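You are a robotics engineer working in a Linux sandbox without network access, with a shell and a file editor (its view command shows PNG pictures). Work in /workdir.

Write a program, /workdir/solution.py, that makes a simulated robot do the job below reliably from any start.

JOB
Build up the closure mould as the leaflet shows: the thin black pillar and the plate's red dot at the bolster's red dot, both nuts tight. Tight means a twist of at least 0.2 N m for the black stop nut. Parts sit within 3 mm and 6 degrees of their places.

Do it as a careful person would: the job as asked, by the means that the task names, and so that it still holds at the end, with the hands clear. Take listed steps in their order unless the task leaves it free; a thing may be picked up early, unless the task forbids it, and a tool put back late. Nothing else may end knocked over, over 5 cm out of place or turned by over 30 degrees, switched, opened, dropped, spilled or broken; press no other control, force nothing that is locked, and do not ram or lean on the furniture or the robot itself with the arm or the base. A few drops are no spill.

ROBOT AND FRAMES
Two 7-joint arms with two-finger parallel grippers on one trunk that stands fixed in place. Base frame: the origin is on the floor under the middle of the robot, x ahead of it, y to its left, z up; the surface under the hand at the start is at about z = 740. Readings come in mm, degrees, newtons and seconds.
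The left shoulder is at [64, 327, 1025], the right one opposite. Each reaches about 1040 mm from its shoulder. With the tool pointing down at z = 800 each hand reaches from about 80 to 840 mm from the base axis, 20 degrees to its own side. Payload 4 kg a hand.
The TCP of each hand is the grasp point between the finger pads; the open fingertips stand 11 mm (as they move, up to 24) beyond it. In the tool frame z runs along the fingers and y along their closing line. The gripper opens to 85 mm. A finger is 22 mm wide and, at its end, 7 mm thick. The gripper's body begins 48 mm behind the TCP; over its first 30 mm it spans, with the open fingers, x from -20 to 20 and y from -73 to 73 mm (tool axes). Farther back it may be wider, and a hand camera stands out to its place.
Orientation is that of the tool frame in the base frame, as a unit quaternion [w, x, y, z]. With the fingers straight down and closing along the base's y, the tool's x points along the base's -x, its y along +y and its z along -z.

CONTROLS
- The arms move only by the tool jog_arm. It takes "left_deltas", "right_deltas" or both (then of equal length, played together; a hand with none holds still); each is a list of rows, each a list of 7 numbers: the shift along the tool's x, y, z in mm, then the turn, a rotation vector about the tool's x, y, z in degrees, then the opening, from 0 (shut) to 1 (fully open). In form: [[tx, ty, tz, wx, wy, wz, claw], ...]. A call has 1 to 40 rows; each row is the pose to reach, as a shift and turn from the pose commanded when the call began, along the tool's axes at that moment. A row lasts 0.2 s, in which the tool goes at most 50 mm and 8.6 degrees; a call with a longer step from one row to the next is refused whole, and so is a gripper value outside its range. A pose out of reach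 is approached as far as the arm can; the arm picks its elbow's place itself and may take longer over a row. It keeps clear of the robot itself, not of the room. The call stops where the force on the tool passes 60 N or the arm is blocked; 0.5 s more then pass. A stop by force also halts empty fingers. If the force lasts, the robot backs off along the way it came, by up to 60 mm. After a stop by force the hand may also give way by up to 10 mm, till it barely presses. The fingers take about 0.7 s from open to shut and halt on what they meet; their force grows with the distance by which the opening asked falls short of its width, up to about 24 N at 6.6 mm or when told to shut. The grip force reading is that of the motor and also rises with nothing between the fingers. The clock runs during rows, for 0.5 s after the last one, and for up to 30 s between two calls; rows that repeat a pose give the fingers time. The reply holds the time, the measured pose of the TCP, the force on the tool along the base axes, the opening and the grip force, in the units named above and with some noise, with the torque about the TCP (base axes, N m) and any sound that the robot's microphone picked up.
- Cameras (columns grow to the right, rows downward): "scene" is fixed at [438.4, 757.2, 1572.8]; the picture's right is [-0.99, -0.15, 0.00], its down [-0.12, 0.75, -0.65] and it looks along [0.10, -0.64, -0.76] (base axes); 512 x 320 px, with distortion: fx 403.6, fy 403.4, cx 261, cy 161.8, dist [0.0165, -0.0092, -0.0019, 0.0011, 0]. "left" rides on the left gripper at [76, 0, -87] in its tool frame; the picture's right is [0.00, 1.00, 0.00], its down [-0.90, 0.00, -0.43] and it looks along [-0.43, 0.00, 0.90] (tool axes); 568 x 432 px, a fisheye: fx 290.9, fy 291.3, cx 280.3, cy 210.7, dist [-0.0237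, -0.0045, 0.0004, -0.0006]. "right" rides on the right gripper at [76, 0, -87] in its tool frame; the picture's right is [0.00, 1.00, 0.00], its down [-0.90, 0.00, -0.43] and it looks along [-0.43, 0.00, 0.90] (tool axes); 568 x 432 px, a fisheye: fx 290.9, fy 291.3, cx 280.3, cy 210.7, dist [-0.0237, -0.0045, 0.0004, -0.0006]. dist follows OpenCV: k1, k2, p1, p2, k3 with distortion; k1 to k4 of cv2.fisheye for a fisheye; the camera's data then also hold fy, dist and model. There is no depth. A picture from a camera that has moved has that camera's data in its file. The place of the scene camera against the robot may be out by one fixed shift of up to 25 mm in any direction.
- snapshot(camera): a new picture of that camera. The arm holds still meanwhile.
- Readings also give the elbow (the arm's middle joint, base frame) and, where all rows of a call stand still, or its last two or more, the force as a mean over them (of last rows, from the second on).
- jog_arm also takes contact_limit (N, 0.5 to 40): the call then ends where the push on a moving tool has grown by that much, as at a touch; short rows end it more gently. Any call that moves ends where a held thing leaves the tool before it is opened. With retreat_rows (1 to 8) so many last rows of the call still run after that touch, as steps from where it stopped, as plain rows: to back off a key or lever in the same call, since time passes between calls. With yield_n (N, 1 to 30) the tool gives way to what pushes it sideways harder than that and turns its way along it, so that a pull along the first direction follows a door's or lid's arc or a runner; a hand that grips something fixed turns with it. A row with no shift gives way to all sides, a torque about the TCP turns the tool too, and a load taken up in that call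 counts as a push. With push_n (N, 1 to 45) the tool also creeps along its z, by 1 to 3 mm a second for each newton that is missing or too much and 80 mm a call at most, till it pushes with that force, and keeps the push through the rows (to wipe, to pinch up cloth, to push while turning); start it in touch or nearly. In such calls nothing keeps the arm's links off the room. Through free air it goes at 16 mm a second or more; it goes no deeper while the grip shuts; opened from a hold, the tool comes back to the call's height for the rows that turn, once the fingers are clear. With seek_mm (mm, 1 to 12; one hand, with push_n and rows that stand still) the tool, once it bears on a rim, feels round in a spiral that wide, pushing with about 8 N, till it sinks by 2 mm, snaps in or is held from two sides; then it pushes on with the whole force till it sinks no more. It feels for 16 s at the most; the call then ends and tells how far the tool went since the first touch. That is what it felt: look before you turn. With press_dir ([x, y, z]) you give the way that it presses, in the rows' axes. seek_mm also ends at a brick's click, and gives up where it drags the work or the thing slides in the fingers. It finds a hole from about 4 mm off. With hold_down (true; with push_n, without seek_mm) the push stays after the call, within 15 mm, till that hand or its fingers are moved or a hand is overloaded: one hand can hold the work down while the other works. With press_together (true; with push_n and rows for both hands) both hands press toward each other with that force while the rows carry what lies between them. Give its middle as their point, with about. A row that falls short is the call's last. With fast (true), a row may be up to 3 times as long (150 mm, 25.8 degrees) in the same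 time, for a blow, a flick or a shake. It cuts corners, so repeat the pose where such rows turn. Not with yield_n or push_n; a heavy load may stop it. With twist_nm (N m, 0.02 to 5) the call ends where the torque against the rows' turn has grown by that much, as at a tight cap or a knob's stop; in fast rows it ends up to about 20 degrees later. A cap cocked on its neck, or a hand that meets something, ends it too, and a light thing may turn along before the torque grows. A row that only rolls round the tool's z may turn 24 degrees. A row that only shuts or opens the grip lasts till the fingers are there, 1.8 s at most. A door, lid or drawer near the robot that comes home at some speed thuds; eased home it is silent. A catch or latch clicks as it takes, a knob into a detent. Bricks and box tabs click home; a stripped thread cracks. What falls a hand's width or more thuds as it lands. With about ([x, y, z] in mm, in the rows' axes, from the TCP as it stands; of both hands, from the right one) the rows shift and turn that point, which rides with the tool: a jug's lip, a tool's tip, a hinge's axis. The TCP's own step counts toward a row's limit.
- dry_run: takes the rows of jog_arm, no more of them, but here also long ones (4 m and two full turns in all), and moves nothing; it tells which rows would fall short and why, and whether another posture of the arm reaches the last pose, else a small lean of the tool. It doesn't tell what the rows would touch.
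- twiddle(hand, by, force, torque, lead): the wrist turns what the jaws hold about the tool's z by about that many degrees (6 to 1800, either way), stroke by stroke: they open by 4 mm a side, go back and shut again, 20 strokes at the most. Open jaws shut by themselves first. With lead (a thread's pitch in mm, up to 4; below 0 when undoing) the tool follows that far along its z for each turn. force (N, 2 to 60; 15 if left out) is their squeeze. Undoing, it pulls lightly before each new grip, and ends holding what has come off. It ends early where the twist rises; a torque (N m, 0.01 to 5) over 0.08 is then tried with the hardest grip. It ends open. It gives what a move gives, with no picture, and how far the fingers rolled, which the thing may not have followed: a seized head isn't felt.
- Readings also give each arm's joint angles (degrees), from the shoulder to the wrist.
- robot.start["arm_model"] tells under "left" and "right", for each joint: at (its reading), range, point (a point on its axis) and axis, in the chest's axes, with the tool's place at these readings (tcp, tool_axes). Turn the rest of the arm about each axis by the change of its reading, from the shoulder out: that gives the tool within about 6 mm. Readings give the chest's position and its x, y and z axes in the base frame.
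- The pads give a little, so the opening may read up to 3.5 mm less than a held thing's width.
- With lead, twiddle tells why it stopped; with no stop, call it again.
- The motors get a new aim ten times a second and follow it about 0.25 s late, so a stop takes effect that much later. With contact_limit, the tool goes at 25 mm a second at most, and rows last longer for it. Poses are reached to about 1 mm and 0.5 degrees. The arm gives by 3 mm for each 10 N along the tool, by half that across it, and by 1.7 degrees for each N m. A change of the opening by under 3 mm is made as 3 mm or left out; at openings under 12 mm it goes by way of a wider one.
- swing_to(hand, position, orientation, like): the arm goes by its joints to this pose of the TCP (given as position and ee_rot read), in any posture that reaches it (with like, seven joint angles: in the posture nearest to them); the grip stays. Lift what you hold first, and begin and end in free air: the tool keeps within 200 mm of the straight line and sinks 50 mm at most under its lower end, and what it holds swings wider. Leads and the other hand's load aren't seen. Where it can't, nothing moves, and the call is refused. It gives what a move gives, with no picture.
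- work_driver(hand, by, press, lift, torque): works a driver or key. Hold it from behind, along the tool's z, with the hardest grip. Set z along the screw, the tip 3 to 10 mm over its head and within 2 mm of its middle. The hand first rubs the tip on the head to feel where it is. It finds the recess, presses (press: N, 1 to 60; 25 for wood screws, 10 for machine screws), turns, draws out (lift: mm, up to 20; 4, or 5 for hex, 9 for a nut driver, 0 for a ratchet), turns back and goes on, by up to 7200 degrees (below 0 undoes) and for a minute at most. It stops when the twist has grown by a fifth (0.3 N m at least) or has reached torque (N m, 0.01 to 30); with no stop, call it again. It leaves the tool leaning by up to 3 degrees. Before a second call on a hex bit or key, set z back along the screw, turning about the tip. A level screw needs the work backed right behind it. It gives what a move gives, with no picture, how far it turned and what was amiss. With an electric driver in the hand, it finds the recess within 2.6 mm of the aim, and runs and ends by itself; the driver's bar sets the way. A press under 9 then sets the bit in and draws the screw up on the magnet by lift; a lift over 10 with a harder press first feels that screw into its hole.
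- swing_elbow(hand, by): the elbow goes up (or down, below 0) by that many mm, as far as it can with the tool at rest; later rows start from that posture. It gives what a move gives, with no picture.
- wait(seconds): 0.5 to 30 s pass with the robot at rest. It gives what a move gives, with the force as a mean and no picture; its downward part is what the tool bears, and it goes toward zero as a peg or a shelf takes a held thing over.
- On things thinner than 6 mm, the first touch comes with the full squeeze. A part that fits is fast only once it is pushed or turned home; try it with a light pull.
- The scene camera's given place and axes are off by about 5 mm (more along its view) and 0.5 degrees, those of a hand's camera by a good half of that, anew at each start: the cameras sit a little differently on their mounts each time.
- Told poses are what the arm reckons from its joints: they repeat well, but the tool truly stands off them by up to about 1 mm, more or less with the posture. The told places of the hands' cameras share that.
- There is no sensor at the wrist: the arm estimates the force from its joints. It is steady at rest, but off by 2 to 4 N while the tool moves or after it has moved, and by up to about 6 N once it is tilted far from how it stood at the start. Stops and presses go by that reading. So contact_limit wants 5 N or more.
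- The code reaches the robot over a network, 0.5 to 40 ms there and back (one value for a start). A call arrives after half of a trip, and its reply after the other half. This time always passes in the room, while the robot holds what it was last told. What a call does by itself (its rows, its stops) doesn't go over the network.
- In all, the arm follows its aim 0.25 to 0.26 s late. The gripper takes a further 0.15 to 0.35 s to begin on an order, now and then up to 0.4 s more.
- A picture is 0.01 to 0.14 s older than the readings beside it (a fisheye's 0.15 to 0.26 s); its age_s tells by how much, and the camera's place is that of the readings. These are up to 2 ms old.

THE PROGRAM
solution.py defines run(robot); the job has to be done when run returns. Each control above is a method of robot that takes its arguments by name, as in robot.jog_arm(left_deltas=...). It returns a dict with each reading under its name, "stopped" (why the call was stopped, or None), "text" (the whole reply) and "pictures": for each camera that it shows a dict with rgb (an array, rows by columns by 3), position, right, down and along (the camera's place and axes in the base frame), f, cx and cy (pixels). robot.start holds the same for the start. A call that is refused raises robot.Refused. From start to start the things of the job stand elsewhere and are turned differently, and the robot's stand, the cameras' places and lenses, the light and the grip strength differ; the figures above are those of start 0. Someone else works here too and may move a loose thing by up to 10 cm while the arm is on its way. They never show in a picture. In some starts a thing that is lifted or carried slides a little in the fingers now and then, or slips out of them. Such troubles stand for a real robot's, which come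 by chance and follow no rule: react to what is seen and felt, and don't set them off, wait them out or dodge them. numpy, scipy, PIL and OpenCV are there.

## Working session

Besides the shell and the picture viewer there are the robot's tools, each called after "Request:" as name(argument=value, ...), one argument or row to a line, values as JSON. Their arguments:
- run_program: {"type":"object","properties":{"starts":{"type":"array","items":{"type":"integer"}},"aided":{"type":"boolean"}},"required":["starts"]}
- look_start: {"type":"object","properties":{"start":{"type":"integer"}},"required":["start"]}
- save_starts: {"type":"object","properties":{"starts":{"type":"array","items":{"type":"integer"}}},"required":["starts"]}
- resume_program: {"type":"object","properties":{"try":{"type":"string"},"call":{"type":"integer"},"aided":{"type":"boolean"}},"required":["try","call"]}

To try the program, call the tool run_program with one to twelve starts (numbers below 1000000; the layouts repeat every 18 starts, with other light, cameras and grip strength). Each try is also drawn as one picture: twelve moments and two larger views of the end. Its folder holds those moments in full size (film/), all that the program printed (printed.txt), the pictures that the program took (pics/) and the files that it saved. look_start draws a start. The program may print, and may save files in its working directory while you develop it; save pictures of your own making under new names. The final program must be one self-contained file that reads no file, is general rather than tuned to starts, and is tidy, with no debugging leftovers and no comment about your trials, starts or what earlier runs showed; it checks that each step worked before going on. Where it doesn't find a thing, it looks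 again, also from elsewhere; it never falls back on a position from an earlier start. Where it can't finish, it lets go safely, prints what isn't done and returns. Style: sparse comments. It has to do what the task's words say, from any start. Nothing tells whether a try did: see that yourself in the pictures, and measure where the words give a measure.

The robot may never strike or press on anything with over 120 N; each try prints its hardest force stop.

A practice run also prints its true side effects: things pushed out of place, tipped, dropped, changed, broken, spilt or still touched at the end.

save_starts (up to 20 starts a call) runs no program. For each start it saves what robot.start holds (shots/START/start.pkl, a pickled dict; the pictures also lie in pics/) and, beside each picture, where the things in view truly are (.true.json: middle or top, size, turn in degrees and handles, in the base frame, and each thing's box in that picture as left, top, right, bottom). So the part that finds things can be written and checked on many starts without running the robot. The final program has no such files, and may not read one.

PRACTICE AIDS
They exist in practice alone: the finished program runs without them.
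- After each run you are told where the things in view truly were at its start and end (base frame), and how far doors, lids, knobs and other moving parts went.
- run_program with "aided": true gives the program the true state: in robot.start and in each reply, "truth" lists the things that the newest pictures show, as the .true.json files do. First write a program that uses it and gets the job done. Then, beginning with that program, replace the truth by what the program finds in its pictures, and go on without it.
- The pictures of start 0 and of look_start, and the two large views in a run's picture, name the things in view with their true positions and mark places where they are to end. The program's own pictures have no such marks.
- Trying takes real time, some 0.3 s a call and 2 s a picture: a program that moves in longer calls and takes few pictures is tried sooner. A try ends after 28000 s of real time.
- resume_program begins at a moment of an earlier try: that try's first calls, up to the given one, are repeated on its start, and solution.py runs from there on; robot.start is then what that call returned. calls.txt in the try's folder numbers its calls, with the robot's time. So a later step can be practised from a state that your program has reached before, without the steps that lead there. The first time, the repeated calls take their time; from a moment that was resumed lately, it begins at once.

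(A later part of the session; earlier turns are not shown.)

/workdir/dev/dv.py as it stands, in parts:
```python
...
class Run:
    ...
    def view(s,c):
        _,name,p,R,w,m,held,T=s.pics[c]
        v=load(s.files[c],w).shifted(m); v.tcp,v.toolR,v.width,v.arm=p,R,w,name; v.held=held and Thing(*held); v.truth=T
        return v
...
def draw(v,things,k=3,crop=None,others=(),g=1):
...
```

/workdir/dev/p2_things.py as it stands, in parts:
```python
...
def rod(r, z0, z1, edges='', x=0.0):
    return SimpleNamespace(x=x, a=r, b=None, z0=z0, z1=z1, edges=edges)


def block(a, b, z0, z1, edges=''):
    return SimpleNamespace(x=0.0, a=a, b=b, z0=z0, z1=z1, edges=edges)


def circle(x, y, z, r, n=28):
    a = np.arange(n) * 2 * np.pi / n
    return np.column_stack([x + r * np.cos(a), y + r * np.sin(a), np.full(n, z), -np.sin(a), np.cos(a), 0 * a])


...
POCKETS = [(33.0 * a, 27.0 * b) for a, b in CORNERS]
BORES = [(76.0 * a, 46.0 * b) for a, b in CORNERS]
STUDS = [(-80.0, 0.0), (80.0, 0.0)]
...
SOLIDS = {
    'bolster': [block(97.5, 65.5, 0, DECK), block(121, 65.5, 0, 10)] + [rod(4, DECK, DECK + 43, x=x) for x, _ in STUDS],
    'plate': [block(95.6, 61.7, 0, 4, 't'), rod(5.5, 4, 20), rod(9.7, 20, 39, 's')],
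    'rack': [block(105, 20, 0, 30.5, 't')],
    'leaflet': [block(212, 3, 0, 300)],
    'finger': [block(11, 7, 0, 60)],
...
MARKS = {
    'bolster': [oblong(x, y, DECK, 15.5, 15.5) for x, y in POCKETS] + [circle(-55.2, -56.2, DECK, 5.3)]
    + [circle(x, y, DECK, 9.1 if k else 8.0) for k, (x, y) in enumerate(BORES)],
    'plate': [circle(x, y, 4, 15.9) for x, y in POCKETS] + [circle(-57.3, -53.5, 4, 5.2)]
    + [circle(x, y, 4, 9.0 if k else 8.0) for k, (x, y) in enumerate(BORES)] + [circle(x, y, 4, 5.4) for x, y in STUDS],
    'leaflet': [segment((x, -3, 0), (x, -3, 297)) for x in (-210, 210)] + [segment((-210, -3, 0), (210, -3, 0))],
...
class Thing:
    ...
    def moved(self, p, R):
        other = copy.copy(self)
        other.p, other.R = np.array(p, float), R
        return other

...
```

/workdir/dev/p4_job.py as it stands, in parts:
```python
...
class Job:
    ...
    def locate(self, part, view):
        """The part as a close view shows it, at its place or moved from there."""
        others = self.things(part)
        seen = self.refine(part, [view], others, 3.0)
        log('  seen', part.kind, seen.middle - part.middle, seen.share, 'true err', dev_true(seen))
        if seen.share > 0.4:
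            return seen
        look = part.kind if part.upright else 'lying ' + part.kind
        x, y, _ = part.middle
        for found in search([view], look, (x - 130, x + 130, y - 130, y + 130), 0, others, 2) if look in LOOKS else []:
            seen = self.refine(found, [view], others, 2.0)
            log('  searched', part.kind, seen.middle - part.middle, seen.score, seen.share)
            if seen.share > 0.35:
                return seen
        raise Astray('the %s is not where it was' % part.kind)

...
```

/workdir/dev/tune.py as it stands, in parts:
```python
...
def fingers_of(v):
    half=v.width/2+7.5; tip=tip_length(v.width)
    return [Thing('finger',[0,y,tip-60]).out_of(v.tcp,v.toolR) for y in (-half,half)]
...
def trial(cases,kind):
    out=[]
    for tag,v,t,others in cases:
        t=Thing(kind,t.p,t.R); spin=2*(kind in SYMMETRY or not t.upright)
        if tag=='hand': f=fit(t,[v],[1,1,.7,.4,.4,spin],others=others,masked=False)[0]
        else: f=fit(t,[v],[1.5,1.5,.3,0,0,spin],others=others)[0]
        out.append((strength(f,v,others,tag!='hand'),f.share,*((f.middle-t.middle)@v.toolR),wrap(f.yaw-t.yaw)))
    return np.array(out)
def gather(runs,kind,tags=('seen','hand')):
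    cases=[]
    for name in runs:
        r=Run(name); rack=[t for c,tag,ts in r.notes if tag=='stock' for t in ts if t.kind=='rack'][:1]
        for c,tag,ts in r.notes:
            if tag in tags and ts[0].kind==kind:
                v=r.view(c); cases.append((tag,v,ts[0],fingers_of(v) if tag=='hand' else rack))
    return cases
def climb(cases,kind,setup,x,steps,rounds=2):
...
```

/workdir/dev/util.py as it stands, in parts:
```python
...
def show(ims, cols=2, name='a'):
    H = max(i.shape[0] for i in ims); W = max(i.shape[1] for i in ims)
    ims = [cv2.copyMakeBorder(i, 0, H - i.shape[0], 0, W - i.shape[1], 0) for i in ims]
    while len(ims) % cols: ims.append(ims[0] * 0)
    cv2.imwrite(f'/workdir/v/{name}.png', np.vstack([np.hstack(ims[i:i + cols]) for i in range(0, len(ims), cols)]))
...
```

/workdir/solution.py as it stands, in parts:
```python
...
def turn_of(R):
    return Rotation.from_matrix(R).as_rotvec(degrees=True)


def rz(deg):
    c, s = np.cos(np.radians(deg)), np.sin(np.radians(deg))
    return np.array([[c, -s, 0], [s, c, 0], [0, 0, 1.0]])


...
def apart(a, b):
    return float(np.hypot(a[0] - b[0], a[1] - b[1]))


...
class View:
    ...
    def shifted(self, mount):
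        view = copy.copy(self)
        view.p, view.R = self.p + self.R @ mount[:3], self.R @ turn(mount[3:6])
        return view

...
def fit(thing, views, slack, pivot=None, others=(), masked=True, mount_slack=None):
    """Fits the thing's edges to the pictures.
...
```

```bash
cd /workdir/runs; grep 'short by\|in hand' 008_start3/log.txt | cut -d']' -f2- | cut -c1-130 | sed 's/true err//' | head -42; sed -n '/MOVE nut/,$p' 008_start3/log.txt | grep -v route | cut -c1-330 | head -62
```

```text
   in hand core [1.25 0.07 0.21] [-0.09 -0.93  0.62] 0.67  [-2.2  0.   0.1]
   short by straight 12.98
   short by wiggle -0.13
   in hand core [-0.32  0.62  0.15] [0.1  0.5  0.35] 0.66  [-0.8  0.5  0.3]
   short by straight -0.13
   in hand core [0.47 0.25 0.62] [ 0.02 -0.04 -0.03] 0.72  [-1.5  0.1  1.2]
   short by straight 12.71
   short by wiggle -1.29
   in hand core [-0.53  0.7   0.31] [0.25 0.48 0.24] 0.54  [-1.7  0.1  0.3]
   short by straight 0.12
   in hand pillar [-0.23  0.45  0.11] [ 0.01  0.07 -0.  ] 0.67  [-2.4 -0.2  0.7]
   short by straight 0.11
   in hand pillar [0.14 0.32 0.13] [-0.08  0.03  0.  ] 0.71  [-2.2  0.   0.2]
   short by straight 0.19
   in hand pillar [-0.11  0.65  0.12] [ 0.05 -0.12  0.  ] 0.65  [-1.4  0.2  0.7]
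   short by straight 0.47
   in hand thin pillar [ 0.82  0.27 -0.17] [-0.06 -0.4   0.  ] 0.52  [-2.1  0.6 -0.3]
   short by straight -0.59
   in hand spring [ 0.6   0.47 -0.18] [ 0.05 -0.12 -0.  ] 0.4  [-0.1  1.9 -1.4]
   short by straight -1.1
   in hand spring [1.39 0.19 0.42] [-0.04 -0.33  0.  ] 0.7  [-2.9 -0.7 -1. ]
   short by straight -0.02
   in hand spring [ 1.4   0.86 -0.36] [ 0.06 -0.17 -0.  ] 0.65  [-1.7  2.1 -1.5]
   short by straight -1.52
   in hand spring [ 1.21 -0.09 -0.68] [-0.04 -0.25 -0.  ] 0.68  [-2.9 -1.4 -1.2]
   short by straight -1.93
   in hand plate [-0.63  0.84  0.32] [0.17 0.19 0.18] 0.58  
   short by straight 5.54
   short by wiggle 4.44
   short by seek 2.54
   in hand plate [-0.02  0.23  3.11] [0.18 0.12 0.29] 0.52  
   short by straight 6.07
   short by wiggle 4.95
   short by seek 2.06
   in hand ring [0.59 0.58 0.03] [-0.02 -0.05 -0.  ] 0.52  [-0.9  1.   0.1]
   short by straight 2.66
   short by wiggle 2.67
   short by seek 2.86
   in hand ring [ 0.21 -0.06 -0.1 ] [-0.02 -0.16 -0.  ] 0.52  [-1.4  0.4 -0.4]
   short by straight 2.28
   in hand ring [1.15 0.42 0.85] [0.03 0.14 0.  ] 0.43  [-1.5 -0.1  0.2]
   short by straight 3.52
[302 649s] MOVE nut right [ 605.79 -277.46  753.97] to [ 631.68 -517.8   740.  ] cost 4.12 final False pick 51.8 [ 0. 36. -0.] put 75.02 [ -0. -54.  -0.]
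[303 654s]     mv r 16  to [ 618.  -261.9  842.9] err [-1.6  0.3  0. ] [-0.1 -0.   0.1] F [-0.9  0.1  2.3] w 58.9 q [ 11  73 -29  33  44 111  27] 
[304 654s]   seen nut [-0.53 -1.04 -0.17] 0.78 true err 
[305 656s]     mv r 5  to [ 617.5 -263.   812.9] err [-0.8  0.8 -0.4] [-0.1 -0.   0.1] F [-0.9  0.6  1.3] w 40.4 q [ 10  75 -31  34  46 109  25] 
[306 657s]     mv r 2  to [ 617.5 -263.   812.9] err [-0.7  1.   0. ] [-0.1 -0.   0.1] F [-1.   0.6  1.4] w 40.4 q [ 10  75 -31  34  46 109  25] 
[307 658s]     mv r 2  to [ 617.5 -263.   812.9] err [ 0.1  0.5 -0.2] [-0.1 -0.   0.1] F [-0.1  1.   1.3] w 40.4 q [ 10  75 -31  33  46 109  25] 
[308 660s]     mv r 10 {'contact_limit': 9} to [ 617.5 -263.   769.8] err [-0.1 -0.2  0.3] [0.2 0.2 0. ] F [0.  1.2 1.6] w 40.4 q [ 10  78 -30  34  46 105  24] 
[309 662s]     mv r 2  to [ 617.4 -263.   769.9] err [-0.1 -0.2  0.3] [0.1 0.2 0. ] F [-0.2  1.3  1.8] w 28.1 q [ 10  78 -30  34  46 105  24] 
[310 663s]     mv r 6  to [ 617.4 -263.1  820. ] err [0.2 0.2 0.1] [0.2 0.1 0. ] F [-2.5  2.4 -0.1] w 28.1 q [ 10  74 -30  33  45 109  26] 
[311 668s]     mv r 19  to [ 627.5 -533.7  821.3] err [-0.1  0.1 -0.1] [-0.2 -0.  -0.2] F [2.3 1.6 0. ] w 28.1 q [-60  87 -72  47  21  84  99] 
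[312 668s]   in hand nut [ 0.87 -0.6  -0.95] [ 0.01 -0.09 -0.  ] 0.75 true err 
[313 669s]     mv r 5  to [ 628.3 -533.   785.2] err [-0.1  1.  -1. ] [-0.1  0.  -0.1] F [0.8 0.1 0.6] w 28.1 q [-59  90 -72  46  22  83 101] 
[314 672s]     mv r 10 {'contact_limit': 5} to [ 628.3 -533.   774.2] err [0.4 0.3 0.4] [-0. -0. -0.] F [0.7 0.2 1.3] w 28.1 q [-59  91 -72  45  23  82 102] 
[315 673s]     mv r 2  to [ 628.4 -532.9  774.4] err [0.3 0.1 0.2] [-0. -0. -0.] F [0.7 0.2 1. ] w 36.0 q [-59  91 -72  45  23  82 102] 
[316 675s]     mv r 6  to [ 628.5 -532.9  829.4] err [-0.5 -0.1 -0.1] [ 0.  -0.1 -0.1] F [0.9 2.  0.6] w 36.0 q [-60  86 -72  47  20  84  98] 
[316 675s] MOVE nut right [ 632.11 -517.54  756.85] to [ 522.34 -452.79  821.04] cost 0.0 final True pick -14.98 [ 0.  0. -0.] put -14.98 [ 0.  0. -0.]
[317 679s]     mv r 19  to [ 632.1 -517.5  848.7] err [-0.  -0.5 -0.2] [0.3 0.2 0.4] F [-0.3  0.2  2. ] w 58.0 q [-29  52 -24  66  20  66  -9] 
[318 679s]   seen nut [-1.    0.64 -0.1 ] 0.74 true err 
[319 680s]     mv r 4  to [ 631.1 -516.9  818.7] err [-0.2 -0.4 -0.1] [ 0.1 -0.1 -0.1] F [-0.6  1.3  1.9] w 40.0 q [-29  54 -23  68  21  62 -10] 
[320 683s]     mv r 9 {'contact_limit': 9} to [ 631.1 -516.9  783.6] err [-0.3  0.2 -0.2] [ 0.2 -0.1 -0.1] F [-2.6  0.8  1.8] w 40.0 q [-29  56 -22  70  21  58 -11] 
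[321 684s]     mv r 2  to [ 631.  -516.8  783.6] err [ 0.5 -0.3  0.1] [ 0.  -0.1 -0.1] F [-0.1  1.3  1.8] w 28.1 q [-29  56 -22  70  21  58 -10] 
[322 686s]     mv r 6  to [ 631.2 -516.9  833.6] err [-0.2 -0.1  0.8] [ 0.1 -0.1 -0. ] F [-0.9  1.1 -0.2] w 28.1 q [-29  53 -22  67  20  63  -9] 
[323 689s]     mv r 14  to [ 522.7 -453.   902.8] err [ 0.3  0.4 -0. ] [-0. -0. -0.] F [ 0.6 -0.5  0.7] w 28.1 q [-32  34 -26  92  17  58 -14] 
[324 689s]   in hand nut [ 1.06  0.55 -0.46] [ 0.05  0.16 -0.  ] 0.88 true err 
[324 689s]   mould [-1.8  -0.04  0.92] 0.18 0.46
[325 691s]     mv r 3  to [ 522.  -452.6  885.2] err [ 0.1 -0.3 -0.5] [-0.1 -0.   0.3] F [-1.7  1.8 -0.7] w 28.1 q [-32  35 -26  93  17  56 -15] 
[326 693s]     mv r 12 {'contact_limit': 6} to [ 522.  -452.6  863.2] err [ 0.2  0.4 14. ] [-0.1 -0.   0.3] F [-0.2  1.1  0. ] w 28.1 q [-31  36 -25  94  18  54 -15] stopped in row 7 (right hand): the force on the tool changed by as much as was asked; the commanded pose now lies on the row's line, as far along as the tool got
[326 693s]   short by 10.99
[328 729s]   text twiddle fingers rolled: 540.0 | strokes: 4
[328 729s]   twiddled [ 522.9 -452.4  875.6] 42.0 None [  14.7   39.6   48.5   96.1  -34.1   59.8 -149.8]
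[330 774s]   text twiddle fingers rolled: 540.0 | strokes: 4
[330 774s]   twiddled [ 523.5 -452.5  874.3] 42.0 None [  16.    40.1   50.3   96.6  -35.3   59.6 -148.9]
[332 819s]   text twiddle fingers rolled: 540.0 | strokes: 4
[332 819s]   twiddled [ 523.8 -452.3  873. ] 42.0 None [  16.6   40.8   51.2   96.5  -35.8   59.9 -148.6]
[334 865s]   text twiddle fingers rolled: 540.0 | strokes: 4
[334 865s]   twiddled [ 523.3 -452.4  871.8] 42.0 None [  17.1   41.3   51.8   96.3  -35.9   60.3 -148.5]
[336 938s]   text twiddle fingers rolled: 402.0 | strokes: 8 | stopped: the twist at the wrist rose to the torque asked for
[336 938s]   twiddled [ 523.2 -451.9  873. ] 41.6 the twist at the wrist rose to the torque asked for [ -2.2  33.7  18.7  95.6 -12.2  52.3 -42.9]
[338 940s]     mv r 2  to [ 523.2 -451.9  873. ] err [0. 0. 0.] [0. 0. 0.] F [-0.8  2.   1.3] w 36.9 q [ -2  34  19  96 -12  52 -43] 
[339 942s]     mv r 6  to [ 523.2 -451.9  932. ] err [-0.1 -0.1  0.4] [-0.  0.  0.] F [0.4 0.7 0.7] w 36.9 q [ -1  29  20  91 -10  61 -44] 
[340 942s]   placed nut [1.44 1.89 1.12] [-0.17 -0.15  0.  ] 0.7 true err 
[340 942s] MOVE nut right [ 676.17 -219.32  754.02] to [ 557.43 -295.06  740.  ] cost 3.54 final False pick -26.12 [  0. -36.  -0.] put 75.02 [ 0. 54. -0.]
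[341 946s]     mv r 12  to [ 658.4 -210.6  842.9] err [ 0.6 -0.3  0.4] [ 0.2 -0.1 -0.2] F [-2.5  1.1  0. ] w 58.9 q [ 45  45  33 100  17  17 -67] 
[342 946s]   seen nut [-0.34  0.27 -0.01] 0.8 true err 
[343 948s]     mv r 5  to [ 658.1 -210.3  812.9] err [ 0.5 -0.5 -0.4] [ 0.2 -0.1 -0.2] F [-1.7  1.1  2. ] w 40.8 q [ 46  49  33 101  16  13 -69] 
[344 950s]     mv r 10 {'contact_limit': 9} to [ 658.1 -210.3  770. ] err [0.4 0.1 0.1] [ 0.2 -0.1 -0.2] F [-1.9  0.   0.2] w 40.8 q [ 46  54  34 101  15   8 -70] 
[345 952s]     mv r 2  to [ 658.2 -210.3  770. ] err [0.4 0.1 0.2] [ 0.1 -0.  -0.2] F [-2.2  0.   0.4] w 28.1 q [ 46  54  34 101  15   8 -70] 
[346 953s]     mv r 6  to [ 658.3 -210.3  820.1] err [-0.3 -0.6  0. ] [ 0.1 -0.  -0.2] F [-2.5  0.5 -1.1] w 28.1 q [ 46  48  34 101  16  14 -68] 
[347 958s]     mv r 23  to [ 561.5 -279.4  821.2] err [ 0.8 -0.1  0.3] [-0.2  0.2 -0.1] F [-0.8  0.3  0.1] w 28.1 q [ 23  68 -11  59  45  99  32] 
[348 958s]   in hand nut [ 1.12 -0.43  0.01] [ 0.02 -0.65 -0.  ] 0.65 true err 
[349 960s]     mv r 5  to [ 562.1 -278.6  784.4] err [ 0.3  0.  -0.3] [ 0.1 -0.   0.3] F [-3.2  0.4 -0.2] w 28.1 q [ 23  70 -10  60  45  95  30] 
[350 963s]     mv r 11 {'contact_limit': 5} to [ 562.1 -278.6  773.4] err [ 0.3 -0.1  4.1] [-0.3  0.2  0.2] F [-1.6 -0.8 -0.6] w 28.1 q [ 23  72 -10  59  45  95  30] stopped in row 11 (right hand): the force on the tool changed by as much as was asked; the commanded pose now lies on the row's line, as far along as the tool got
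[351 964s]     mv r 2  to [ 562.4 -278.7  777.5] err [0. 0. 0.] [0. 0. 0.] F [-1.7 -0.8 -1. ] w 36.0 q [ 23  72 -10  59  45  95  30] 
[352 966s]     mv r 6  to [ 562.4 -278.7  832.5] err [ 0.6 -0.1 -0.2] [ 0.1 -0.1  0. ] F [-1.1  0.   0.5] w 36.4 q [ 23  66 -10  60  44  99  33] 
[352 966s] MOVE nut right [ 557.59 -295.33  756.85] to [ 409.25 -565.97  821.04] cost 0.0 final True pick 0.02 [0. 0. 0.] put -29.98 [0. 0. 0.]
[353 970s]     mv r 17  to [ 557.6 -295.3  848.7] err [-0.3 -0.5  0. ] [ 0.  0. -0.] F [0.5 0.1 0.5] w 58.0 q [ -4  38 -13  92  10  51 -12] 
[354 970s]   seen nut [-0.44  0.33 -0.08] 0.66 true err 
[355 972s]     mv r 5  to [ 557.2 -295.   818.7] err [0.1 0.5 0. ] [-0.   0.1 -0. ] F [-0.5 -0.6  0.5] w 40.0 q [ -4  41 -12  93  11  47 -13] 
[356 974s]     mv r 9 {'contact_limit': 9} to [ 557.2 -295.   783.6] err [-0.5  0.2 -0.2] [-0.   0.1 -0. ] F [-1.7  1.5  1.2] w 40.0 q [ -3  44 -11  95  12  42 -14] 
[357 975s]     mv r 2  to [ 557.  -294.9  783.6] err [ 0.8 -0.4  0.1] [-0.   0.1 -0. ] F [-1.2  1.3  1.6] w 28.1 q [ -3  45 -11  94  12  42 -14] 
[358 977s]     mv r 6  to [ 557.3 -295.   833.6] err [ 0.1  0.5 -0.1] [-0.   0.1 -0. ] F [-0.4 -0.7 -1. ] w 28.1 q [ -4  40 -12  92  10  49 -12] 
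[359 981s]     mv r 19  to [ 409.8 -566.3  902.8] err [-0.   0.2 -0.5] [-0.1 -0.2 -0.1] F [-3.1  0.6  0.1] w 28.1 q [-36  25  -2 104   1  51   3] 
```

```bash
cd /workdir/runs; tail -22 008_start3/log.txt | grep -v ' mv ' | cut -c1-220; cat 008_start3/printed.txt; ls 008_start3/film | tail -4; ls -l --time-style=full-iso 008_start*/log.txt 008_start*/film.png 008_start*/solution.py | cut -c25-; grep -A12 'in hand plate' 008_start3/log.txt | head -22 | cut -c1-200;  grep 'placed\|mould' 008_start3/log.txt | cut -d']' -f2- | cut -c1-110 | paste - - | cut -c1-170
```

```text
[358 977s]   route [120.     0.     0.24  53.08]
[360 981s]   in hand nut [ 1.02  0.73 -0.36] [ 0.07  0.12 -0.  ] 0.91 true err 
[360 981s]   mould [-0.9   0.62  0.73] -0.03 0.37
[362 985s]   short by 11.5
[364 1021s]   text twiddle fingers rolled: 540.0 | strokes: 4
[364 1021s]   twiddled [ 410.3 -566.   875.7] 41.6 None [   2.4   36.1   55.9  106.9  -36.2   57.1 -140.9]
[366 1067s]   text twiddle fingers rolled: 540.0 | strokes: 4
[366 1067s]   twiddled [ 410.  -565.7  874.2] 41.6 None [   3.2   36.7   57.1  107.3  -37.3   57.1 -139.5]
[368 1112s]   text twiddle fingers rolled: 540.0 | strokes: 4
[368 1112s]   twiddled [ 410.5 -565.7  873.4] 41.6 None [   3.4   36.8   57.6  107.7  -38.    56.8 -138.5]
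[370 1168s]   text twiddle fingers rolled: 540.0 | strokes: 5
[370 1168s]   twiddled [ 410.7 -565.9  872.1] 42.0 None [   3.9   37.2   58.1  107.7  -38.3   56.8 -138.5]
[372 1196s]   text twiddle fingers rolled: 115.0 | strokes: 3 | stopped: the twist at the wrist rose to the torque asked for
[372 1196s]   twiddled [ 410.2 -566.3  872.4] 42.0 the twist at the wrist rose to the torque asked for [-17.1  28.3  24.4 107.  -15.9  47.6 -34.9]
[376 1199s]   placed nut [0.71 1.32 1.88] [-0.15  0.17  0.  ] 0.82 true err 
[376 1199s]   route [ 0.    0.    0.73 68.98]
08_654s.png
09_865s.png
10_1021s.png
11_1202s.png
 1413485 1970-01-01 00:00:00.000000000 +0000 008_start2/film.png
   35367 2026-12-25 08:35:51.266478786 +0000 008_start2/log.txt
   57021 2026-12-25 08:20:30.875290788 +0000 008_start2/solution.py
 1460102 1970-01-01 00:00:00.000000000 +0000 008_start3/film.png
   63808 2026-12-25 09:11:52.498569943 +0000 008_start3/log.txt
   57021 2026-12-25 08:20:30.598671040 +0000 008_start3/solution.py
 1397071 1970-01-01 00:00:00.000000000 +0000 008_start5/film.png
   23403 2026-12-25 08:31:35.249015615 +0000 008_start5/log.txt
   57021 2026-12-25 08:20:30.968664215 +0000 008_start5/solution.py
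[201 392s]   in hand plate [-0.63  0.84  0.32] [0.17 0.19 0.18] 0.58 true err 
[201 392s]   mould [-0.11  0.19  0.09] -0.06 0.38
[202 394s]     mv r 3  to [ 465.9 -508.4  895.9] err [ 0.5  0.5 -0.2] [-0.2  0.1 -0. ] F [ 0.9  0.7 -4.1] w 20.0 q [-52  35 -43  99  27  58 -46] 
[203 397s]     mv r 16 {'contact_limit': 14} to [ 465.9 -508.4  851.9] err [ 0.5 -0.2 11.5] [-0.2  0.1 -0. ] F [ 0.1  0.4 -2.2] w 20.0 q [-50  37 -40 101  29  53 -48] stopped in row 15 (right hand): t
[203 397s]   short by straight 5.54
[204 400s]     mv r 11 {'push_n': 14, 'press_dir': [0.004461316088246032, 0.0003200944278562176, 0.9999899970491295]} to [ 465.9 -508.4  863.4] err [ 0.5 -0.3  0. ] [-0.1 -0.2  0.1] F [-0.5  0.2  8.2]
[205 401s]     mv r 5 {'contact_limit': 14} to [ 465.9 -508.4  851.9] err [ 0.6 -0.1 10.4] [ 0.1 -0.   0.1] F [-0.6  0.8 -3.6] w 20.0 q [-50  37 -40 101  29  52 -47] stopped in row 4 (right hand): the
[205 401s]   short by wiggle 4.44
[206 418s]     mv r 3 {'push_n': 14, 'seek_mm': 4, 'press_dir': [0.006742565492213274, 0.0058712677581869, 0.9999600322140354]} to [ 466.5 -508.5  862.3] err [-1.6  0.1 -1.8] [-0.2 -0.8 -0.2] F [ 7.6 
[207 420s]     mv r 4 {'contact_limit': 14} to [ 464.9 -508.4  851.9] err [0.1 0.  8.5] [-0.1 -0.2 -0.1] F [ 2.1 -0.8 -0.6] w 20.0 q [-48  36 -37 102  27  51 -45] stopped in row 4 (right hand): the fo
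[207 420s]   short by seek 2.54
[208 422s]     mv r 7  to [ 465.  -508.4  914.9] err [-0.2 -0.1 -0.3] [-0.  -0.1 -0. ] F [-0.4 -0.2 -3.7] w 20.0 q [-50  32 -39  98  22  58 -42] 
[208 422s]   route [ 0.    0.    0.   24.95]
--
[210 423s]   in hand plate [-0.02  0.23  3.11] [0.18 0.12 0.29] 0.52 true err 
[210 423s]   mould [-0.03  0.26 -0.22] 0.16 0.29
[211 425s]     mv r 4  to [ 466.1 -508.2  892.4] err [ 0.1  0.5 -0.5] [-0.3 -0.2 -0.1] F [-1.8  0.2 -3.8] w 20.0 q [-50  34 -39  99  25  56 -44] 
[212 428s]     mv r 16 {'contact_limit': 14} to [ 466.1 -508.2  848.4] err [-0.2  0.3 12.1] [-0.4 -0.1 -0.1] F [-1.9  0.6 -0.8] w 20.0 q [-48  36 -37 102  27  51 -46] stopped in row 15 (right hand): t
[212 428s]   short by straight 6.07
[213 431s]     mv r 11 {'push_n': 14, 'press_dir': [0.001531281828822282, 0.0036942673885947486, 0.9999920037502411]} to [ 466.1 -508.2  860.5] err [ 0.7 -0.2 -0.3] [-0.  -0.   0.3] F [-3.7  0.8  9.4]
[214 432s]     mv r 5 {'contact_limit': 14} to [ 466.1 -508.2  848.4] err [ 0.4 -0.4 11. ] [ 0.5 -0.1  0.2] F [-1.   0.3 -4. ] w 19.6 q [-48  37 -37 101  26  51 -44] stopped in row 4 (right hand): the
[214 432s]   short by wiggle 4.95
   mould [-0.03  0.29  0.52] 0.03 0.77	   placed core [0.27 0.43 1.38] [ 0.5  -0.5  -0.18] 0.66 true err [-1.   0.3  0.6]
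   mould [-0.    0.58  0.57] -0.08 0.68	   placed core [ 0.23 -0.12  0.67] [ 0.17 -0.38  0.41] 0.53 true err [-0.8  0.4  0.6]
   mould [-0.33  0.27  0.99] 0.06 0.65	   placed core [ 0.55  0.27 -0.11] [ 0.29 -0.17 -0.02] 0.5 true err [-1.7 -0.5  1. ]
   mould [-0.04  0.47  0.45] 0.11 0.66	   placed core [-0.26 -0.25 -0.28] [-0.32 -0.17 -0.33] 0.62 true err [-1.7 -0.2  0.5]
   mould [-0.31  0.2   0.76] -0.02 0.56	   placed pillar [0.23 0.89 0.08] [ 0.37 -0.47 -0.  ] 0.63 true err [-1.3  0.1  0.8]
   mould [-0.38  0.68  0.78] 0.29 0.54	   placed pillar [-0.89 -0.51 -0.02] [-0.36  0.01  0.  ] 0.6 true err [-1.3 -0.1  0.8]
   mould [0.12 0.56 0.59] 0.06 0.7	   placed pillar [0.12 0.47 0.85] [ 0.45 -0.35 -0.  ] 0.62 true err [-1.3 -0.2  0.6]
   mould [-0.23  0.41  0.99] 0.13 0.75	   placed thin pillar [-0.22 -0.31 -1.15] [-0.3  -0.08 -0.  ] 0.57 true err [-1.5  0.4  1. ]
   mould [0.08 0.43 0.99] 0.08 0.67	   placed spring [-0.58 -0.35 -2.81] [ 0.1  -0.12  0.  ] 0.92 true err [-0.1  1.4  0.5]
   mould [-0.61  0.3   0.37] 0.22 0.42	   placed spring [-0.13 -0.32 -1.24] [ 0.22  0.26 -0.  ] 0.86 true err [-2.6  0.5 -0.1]
   mould [-0.18  0.78  0.93] 0.03 0.55	   placed spring [-0.3   0.11 -0.95] [ 0.18  0.1  -0.  ] 0.8 true err [-1.5  1.1  0.5]
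   mould [0.23 0.14 1.27] -0.02 0.69	   placed spring [-0.66 -0.19 -0.57] [ 0.1   0.19 -0.  ] 0.75 true err [-1.2 -0.4  0.8]
   mould [-0.11  0.19  0.09] -0.06 0.38	   mould [-0.03  0.26 -0.22] 0.16 0.29
   placed plate [ 0.87 -0.07  5.91] [-0.04 -0.01 -0.11] 0.83 true err 	   mould [0.12 0.42 1.11] 0.03 0.44
   mould [-0.54  0.91  1.3 ] 0.04 0.41	   placed ring [-0.33  0.28  1.65] [-0.01 -0.01  0.  ] 0.72 true err [-0.6  1.  -2.7]
   mould [-1.08  0.46  1.32] 0.14 0.33	   mould [-1.11  0.17  1.2 ] 0.14 0.37
   placed ring [-0.11 -0.48 -0.44] [ 0.05 -0.09  0.  ] 0.6 true err [-1.9  1.2 -2.8]	   mould [-0.24  0.55  0.91] -0.1 0.37
   placed ring [-0.44  0.37  2.11] [-0.07  0.    0.  ] 0.54 true err [-0.7  0.7 -3.1]	   mould [-0.63  0.26  1.13] -0.01 0.31
   placed ring [-0.27  0.47  2.06] [ 0.08 -0.07  0.  ] 0.6 true err [-1.3 -0.4 -2.8]	   mould [-1.8  -0.04  0.92] 0.18 0.46
   placed nut [1.44 1.89 1.12] [-0.17 -0.15  0.  ] 0.7 true err 	   mould [-0.9   0.62  0.73] -0.03 0.37
   placed nut [0.71 1.32 1.88] [-0.15  0.17  0.  ] 0.82 true err 	
```

View /workdir/runs/008_start3/film.png

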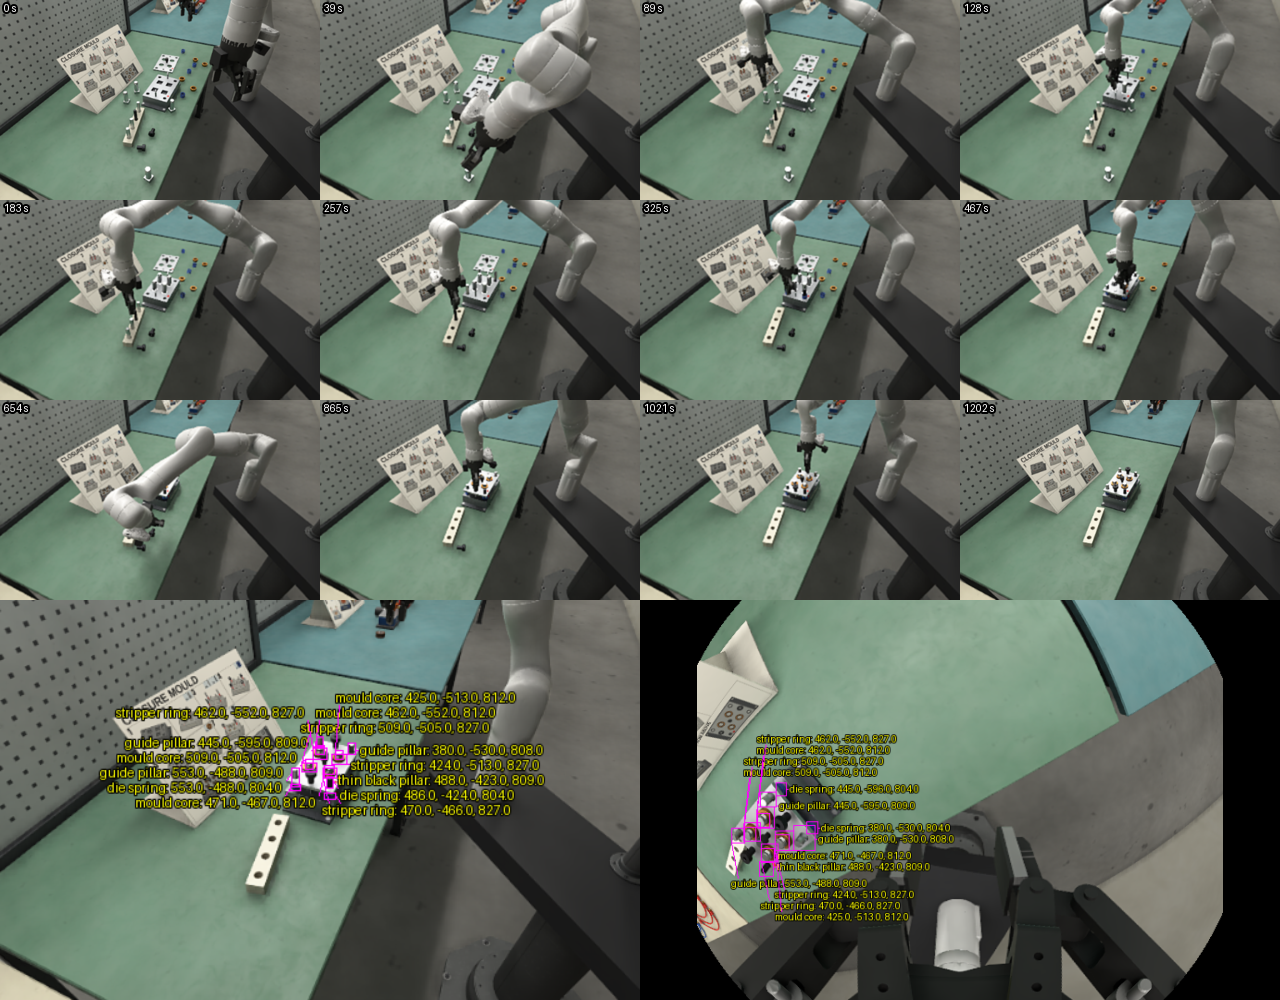

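```bash
cd /workdir/dev; ls -l --time-style=full-iso ../runs/006_*/solution.py ../runs/006_*/log.txt | awk '{print $7,$9}' | cut -c1-8,19- | paste - - ; cat > t12.py <<'E'
from tune import *
r=Run('008_start3'); ims=[]
N=[(c,tag,ts) for c,tag,ts in r.notes]
pl=[(c,tag,ts) for c,tag,ts in N if ts[0].kind=='plate']
for c,tag,ts in pl:
    v=r.view(c); f=fit(ts[-1],[v],[2,2,4,.5,.5,1],masked=tag!='hand')[0]; print(c,tag,ts[-1].p,f.p,turn_of(f.R@rz(-f.yaw)),f.share)
stock=[t for c,tag,ts in N if tag=='stock' for t in ts if t.kind=='plate'][0]
mount=r.pics[pl[0][0]][5]
vs=[r.view(c).shifted(mount) for c in list(r.pics)[:10] if r.pics[c][1]=='right']
f=fit(stock,vs,[3,3,4,0,0,1])[0]; print('survey',f.p,f.share)
P=pl[-1][2][-1]
for c in [c for c in r.pics if c>pl[-1][0]]:
    v=r.view(c)
    if apart(v.tcp,P.p)<100:
        f=fit(P,[v],[1,1,3,.5,.5,.3])[0]; print(c,f.p,turn_of(f.R@rz(-f.yaw)),round(f.share,2))
ims=[r.view(c).rgb[...,::-1].astype(np.uint8) for c in (pl[0][0],pl[-1][0],312,327,337,list(r.pics)[-1])]
show(ims,3)
E
python t12.py
```

```text
07:40:52 ../runs/006_start0/log.txt	07:40:13 ../runs/006_start0/solution.py
07:40:16 ../runs/006_start11/log.txt	07:39:37 ../runs/006_start11/solution.py
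07:40:12 ../runs/006_start16/log.txt	07:39:36 ../runs/006_start16/solution.py
07:40:52 ../runs/006_start2/log.txt	07:40:15 ../runs/006_start2/solution.py
07:40:08 ../runs/006_start3/log.txt	07:39:36 ../runs/006_start3/solution.py
07:40:08 ../runs/006_start9/log.txt	07:39:36 ../runs/006_start9/solution.py
195 seen [ 321.89 -780.01  745.25] [ 322.05 -780.06  745.82] [-0.23 -0.04  0.  ] 0.8231884057971014
201 hand [ 465.86 -510.63  873.47] [ 465.85 -510.68  873.45] [-0.29  0.09  0.  ] 0.533816425120773
210 hand [ 465.65 -509.84  877.18] [ 465.65 -509.88  877.22] [-0.24 -0.24 -0.  ] 0.463768115942029
218 placed [ 466.64 -509.19  822.73] [ 466.63 -509.17  822.82] [-0.07 -0.01  0.  ] 0.6839237057220708
survey [ 321.92 -780.63  745.57] 0.7839776803507373
228 [ 466.61 -508.88  822.83] [-0.05  0.09 -0.  ] 0.67
237 [ 465.11 -508.33  823.1 ] [-0.1  0.1 -0. ] 0.54
242 [ 464.98 -508.13  822.79] [-0.13  0.04  0.  ] 0.59
251 [ 465.15 -508.94  823.45] [ 0.15 -0.09  0.  ] 0.53
261 [ 465.32 -509.42  823.45] [ 0.12 -0.15 -0.  ] 0.53
271 [ 465.92 -509.71  822.5 ] [-0.05 -0.16 -0.  ] 0.59
279 [ 465.68 -510.06  823.13] [-0.28  0.02  0.  ] 0.56
287 [ 465.04 -509.15  823.2 ] [-0.02  0.1  -0.  ] 0.53
295 [ 464.77 -508.74  822.8 ] [-0.02 -0.    0.  ] 0.48
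302 [ 464.7  -508.59  822.76] [-0.08 -0.05  0.  ] 0.52
324 [ 464.62 -508.82  823.08] [ 0.04  0.09 -0.  ] 0.44
327 [ 464.55 -508.73  822.6 ] [-0.11  0.31 -0.  ] 0.44
329 [ 465.63 -509.14  822.35] [-0.11  0.25 -0.  ] 0.47
331 [ 465.6  -509.11  822.79] [-0.15  0.23 -0.  ] 0.49
333 [ 465.59 -509.11  822.55] [-0.13  0.2  -0.  ] 0.52
335 [ 465.85 -509.25  822.46] [-0.1   0.24 -0.  ] 0.46
337 [ 465.62 -508.43  822.83] [-0.25  0.43 -0.  ] 0.37
340 [ 465.86 -508.93  822.94] [-0.1   0.66 -0.  ] 0.39
360 [ 464.5  -508.63  822.97] [-0.16  0.25 -0.  ] 0.38
363 [ 464.62 -508.64  822.86] [ 0.05  0.12 -0.  ] 0.31
365 [ 465.41 -509.27  822.63] [ 0.06  0.17 -0.  ] 0.42
367 [ 465.15 -509.09  822.35] [0.16 0.11 0.  ] 0.45
369 [ 465.26 -509.12  822.69] [0.17 0.12 0.  ] 0.43
371 [ 465.47 -509.07  822.61] [ 0.13  0.2  -0.  ] 0.44
373 [ 464.93 -507.96  822.05] [0.4  0.06 0.  ] 0.41
376 [ 464.89 -508.26  821.44] [ 0.41 -0.28  0.  ] 0.49
```

```bash
cd /workdir/dev; cat > t13.py <<'E'
from tune import *
ims=[]
def vis(cases,kind,idx,crop):
    for i in idx:
        tag,v,t,o=cases[i]
        ims.append(cv2.resize(draw(v,[fit(Thing(kind,t.p,t.R),[v],[1,1,.5,.3,.3,2*(kind=='plate' or not t.upright)],others=o,masked=tag!='hand')[0]],5 if crop<100 else 3,crop,o,g=.8),(380,380),interpolation=cv2.INTER_AREA))
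cases=gather(['008_start3'],'plate')
cases=[(tag,v,t.moved(t.p-[0,0,5.5],t.R),o) for tag,v,t,o in cases]
def setup(a,b,rp,rb,rs,dx,dy,rk,zk):
    SOLIDS['plate']=[block(a,b,0,10,'t'),rod(5.5,10,26),rod(rk,26,zk,'t')]
    MARKS['plate']=[circle(x,y,10,rp) for x,y in POCKETS]+[circle(dx,dy,10,5.2)]+[circle(x,y,10,rb if k else rb-1) for k,(x,y) in enumerate(BORES)]+[circle(x,y,10,rs) for x,y in STUDS]
x=climb(cases,'plate',setup,[95,61,15.9,9,5.4,-57.3,-53.5,9.7,45],[.5,.5,.2,.2,.2,.5,.5,.3,1]); print(trial(cases,'plate')); vis(cases,'plate',[0,1],170)
cases=gather(['008_start3'],'ring')
def setup(r,ri): SOLIDS['ring']=[rod(15,0,8),rod(r,8,16,'ts')]; MARKS['ring']=[circle(0,0,16,ri)]
x=climb(cases,'ring',setup,[17.5,12],[.15,.15]); print(trial(cases,'ring')[:8]); vis(cases,'ring',[0,1],65)
cases=gather(['008_start3'],'spring')
def setup(r,z0,z1): SOLIDS['spring']=[rod(r,z0,z1,'tbso')]
x=climb(cases,'spring',setup,[12.7,1,23],[.15,.7,.7]); print(trial(cases,'spring')); vis(cases,'spring',[0,1,2,3],60)
cases=gather(['008_start3'],'nut')
def setup(r,z0,z1,R,z2): SOLIDS['nut']=[rod(r,z0,z1,'bso'),rod(R,z1,z2,'tbso')]
x=climb(cases,'nut',setup,[7.8,0,22.3,13.9,33.7],[.15,.4,.4,.15,.4]); print(trial(cases,'nut')); vis(cases,'nut',[0,1,2,3],65)
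show(ims,4)
r=Run('008_start3')
for cs,xy in (((327,329,331,333,335,337),(522.3,-452.5)),((363,365,367,369,371,373),(410,-566))):
    print([round(fit(Thing('nut',[*xy,829]),[r.view(c)],[.7,.7,4,0,0,0],others=fingers_of(r.view(c)),masked=False)[0].p[2],1) for c in cs])
E
python t13.py
```

```text
start [95, 61, 15.9, 9, 5.4, -57.3, -53.5, 9.7, 45] 0.6322
[96.5, 61, 15.5, 8.8, 5.0, -56.3, -52.5, 9.1, 44] 0.6706
[96.0, 61.5, 15.7, 8.8, 5.2, -56.3, -52.5, 9.7, 43] 0.6897
[[ 0.79  0.78  0.21  0.    0.17  0.01]
 [ 0.65  0.56  0.82  1.02  0.58  0.19]
 [ 0.63  0.55  0.16  0.26 -2.15  0.31]]
start [17.5, 12] 0.5946
[17.65, 11.4] 0.6226
[17.5, 11.4] 0.6246
[[ 0.69  0.79  0.02 -0.08  0.04  0.  ]
 [ 0.61  0.7  -0.52  0.74 -0.25 -0.  ]
 [ 0.62  0.79 -0.12  0.06 -0.16  0.  ]
 [ 0.7   0.81 -0.05 -0.04  0.03  0.  ]
 [ 0.59  0.71 -1.55  0.6  -0.26  0.  ]
 [ 0.58  0.73  0.5   0.11 -0.04 -0.  ]
 [ 0.66  0.78 -0.08  0.04  0.04  0.  ]
 [ 0.57  0.62 -0.47  0.68 -0.06 -0.  ]]
start [12.7, 1, 23] 0.6526
[12.4, 2.4, 23] 0.6688
[12.55, 2.4, 23] 0.6707
[[ 0.74  0.75  0.61  0.15  0.06  0.  ]
 [ 0.66  0.6  -0.03  1.06  0.24  0.  ]
 [ 0.72  0.87  0.08  0.01  0.01  0.  ]
 [ 0.56  0.62 -1.23  0.16 -0.64  0.  ]
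 [ 0.7   0.75  0.61  0.12 -0.12  0.  ]
 [ 0.67  0.68 -0.03  1.03 -0.34  0.  ]
 [ 0.68  0.81  0.63  0.09 -0.11  0.  ]
 [ 0.64  0.76  0.24 -0.09 -0.2  -0.  ]]
start [7.8, 0, 22.3, 13.9, 33.7] 0.6936
[7.8, 0, 22.3, 13.75, 33.7] 0.6964
[7.65, 0, 21.9, 13.75, 33.7] 0.6976
[[ 0.77  0.85  0.04  0.02  0.02  0.1 ]
 [ 0.66  0.8  -0.88 -0.67 -0.63 -0.  ]
 [ 0.68  0.81 -0.03 -0.09  0.04  0.  ]
 [ 0.71  0.8  -0.59  0.63 -0.11  0.  ]
 [ 0.73  0.91 -0.09  0.06 -0.09 -0.13]
 [ 0.64  0.82 -0.58 -0.61  0.73 -0.  ]
 [ 0.71  0.89  0.02  0.01  0.03  0.  ]
 [ 0.67  0.75 -0.55  0.78 -0.22  0.  ]]
[np.float64(833.9), np.float64(832.0), np.float64(830.6), np.float64(828.6), np.float64(826.6), np.float64(826.5)]
[np.float64(834.3), np.float64(832.0), np.float64(829.5), np.float64(828.4), np.float64(826.4), np.float64(826.7)]
```

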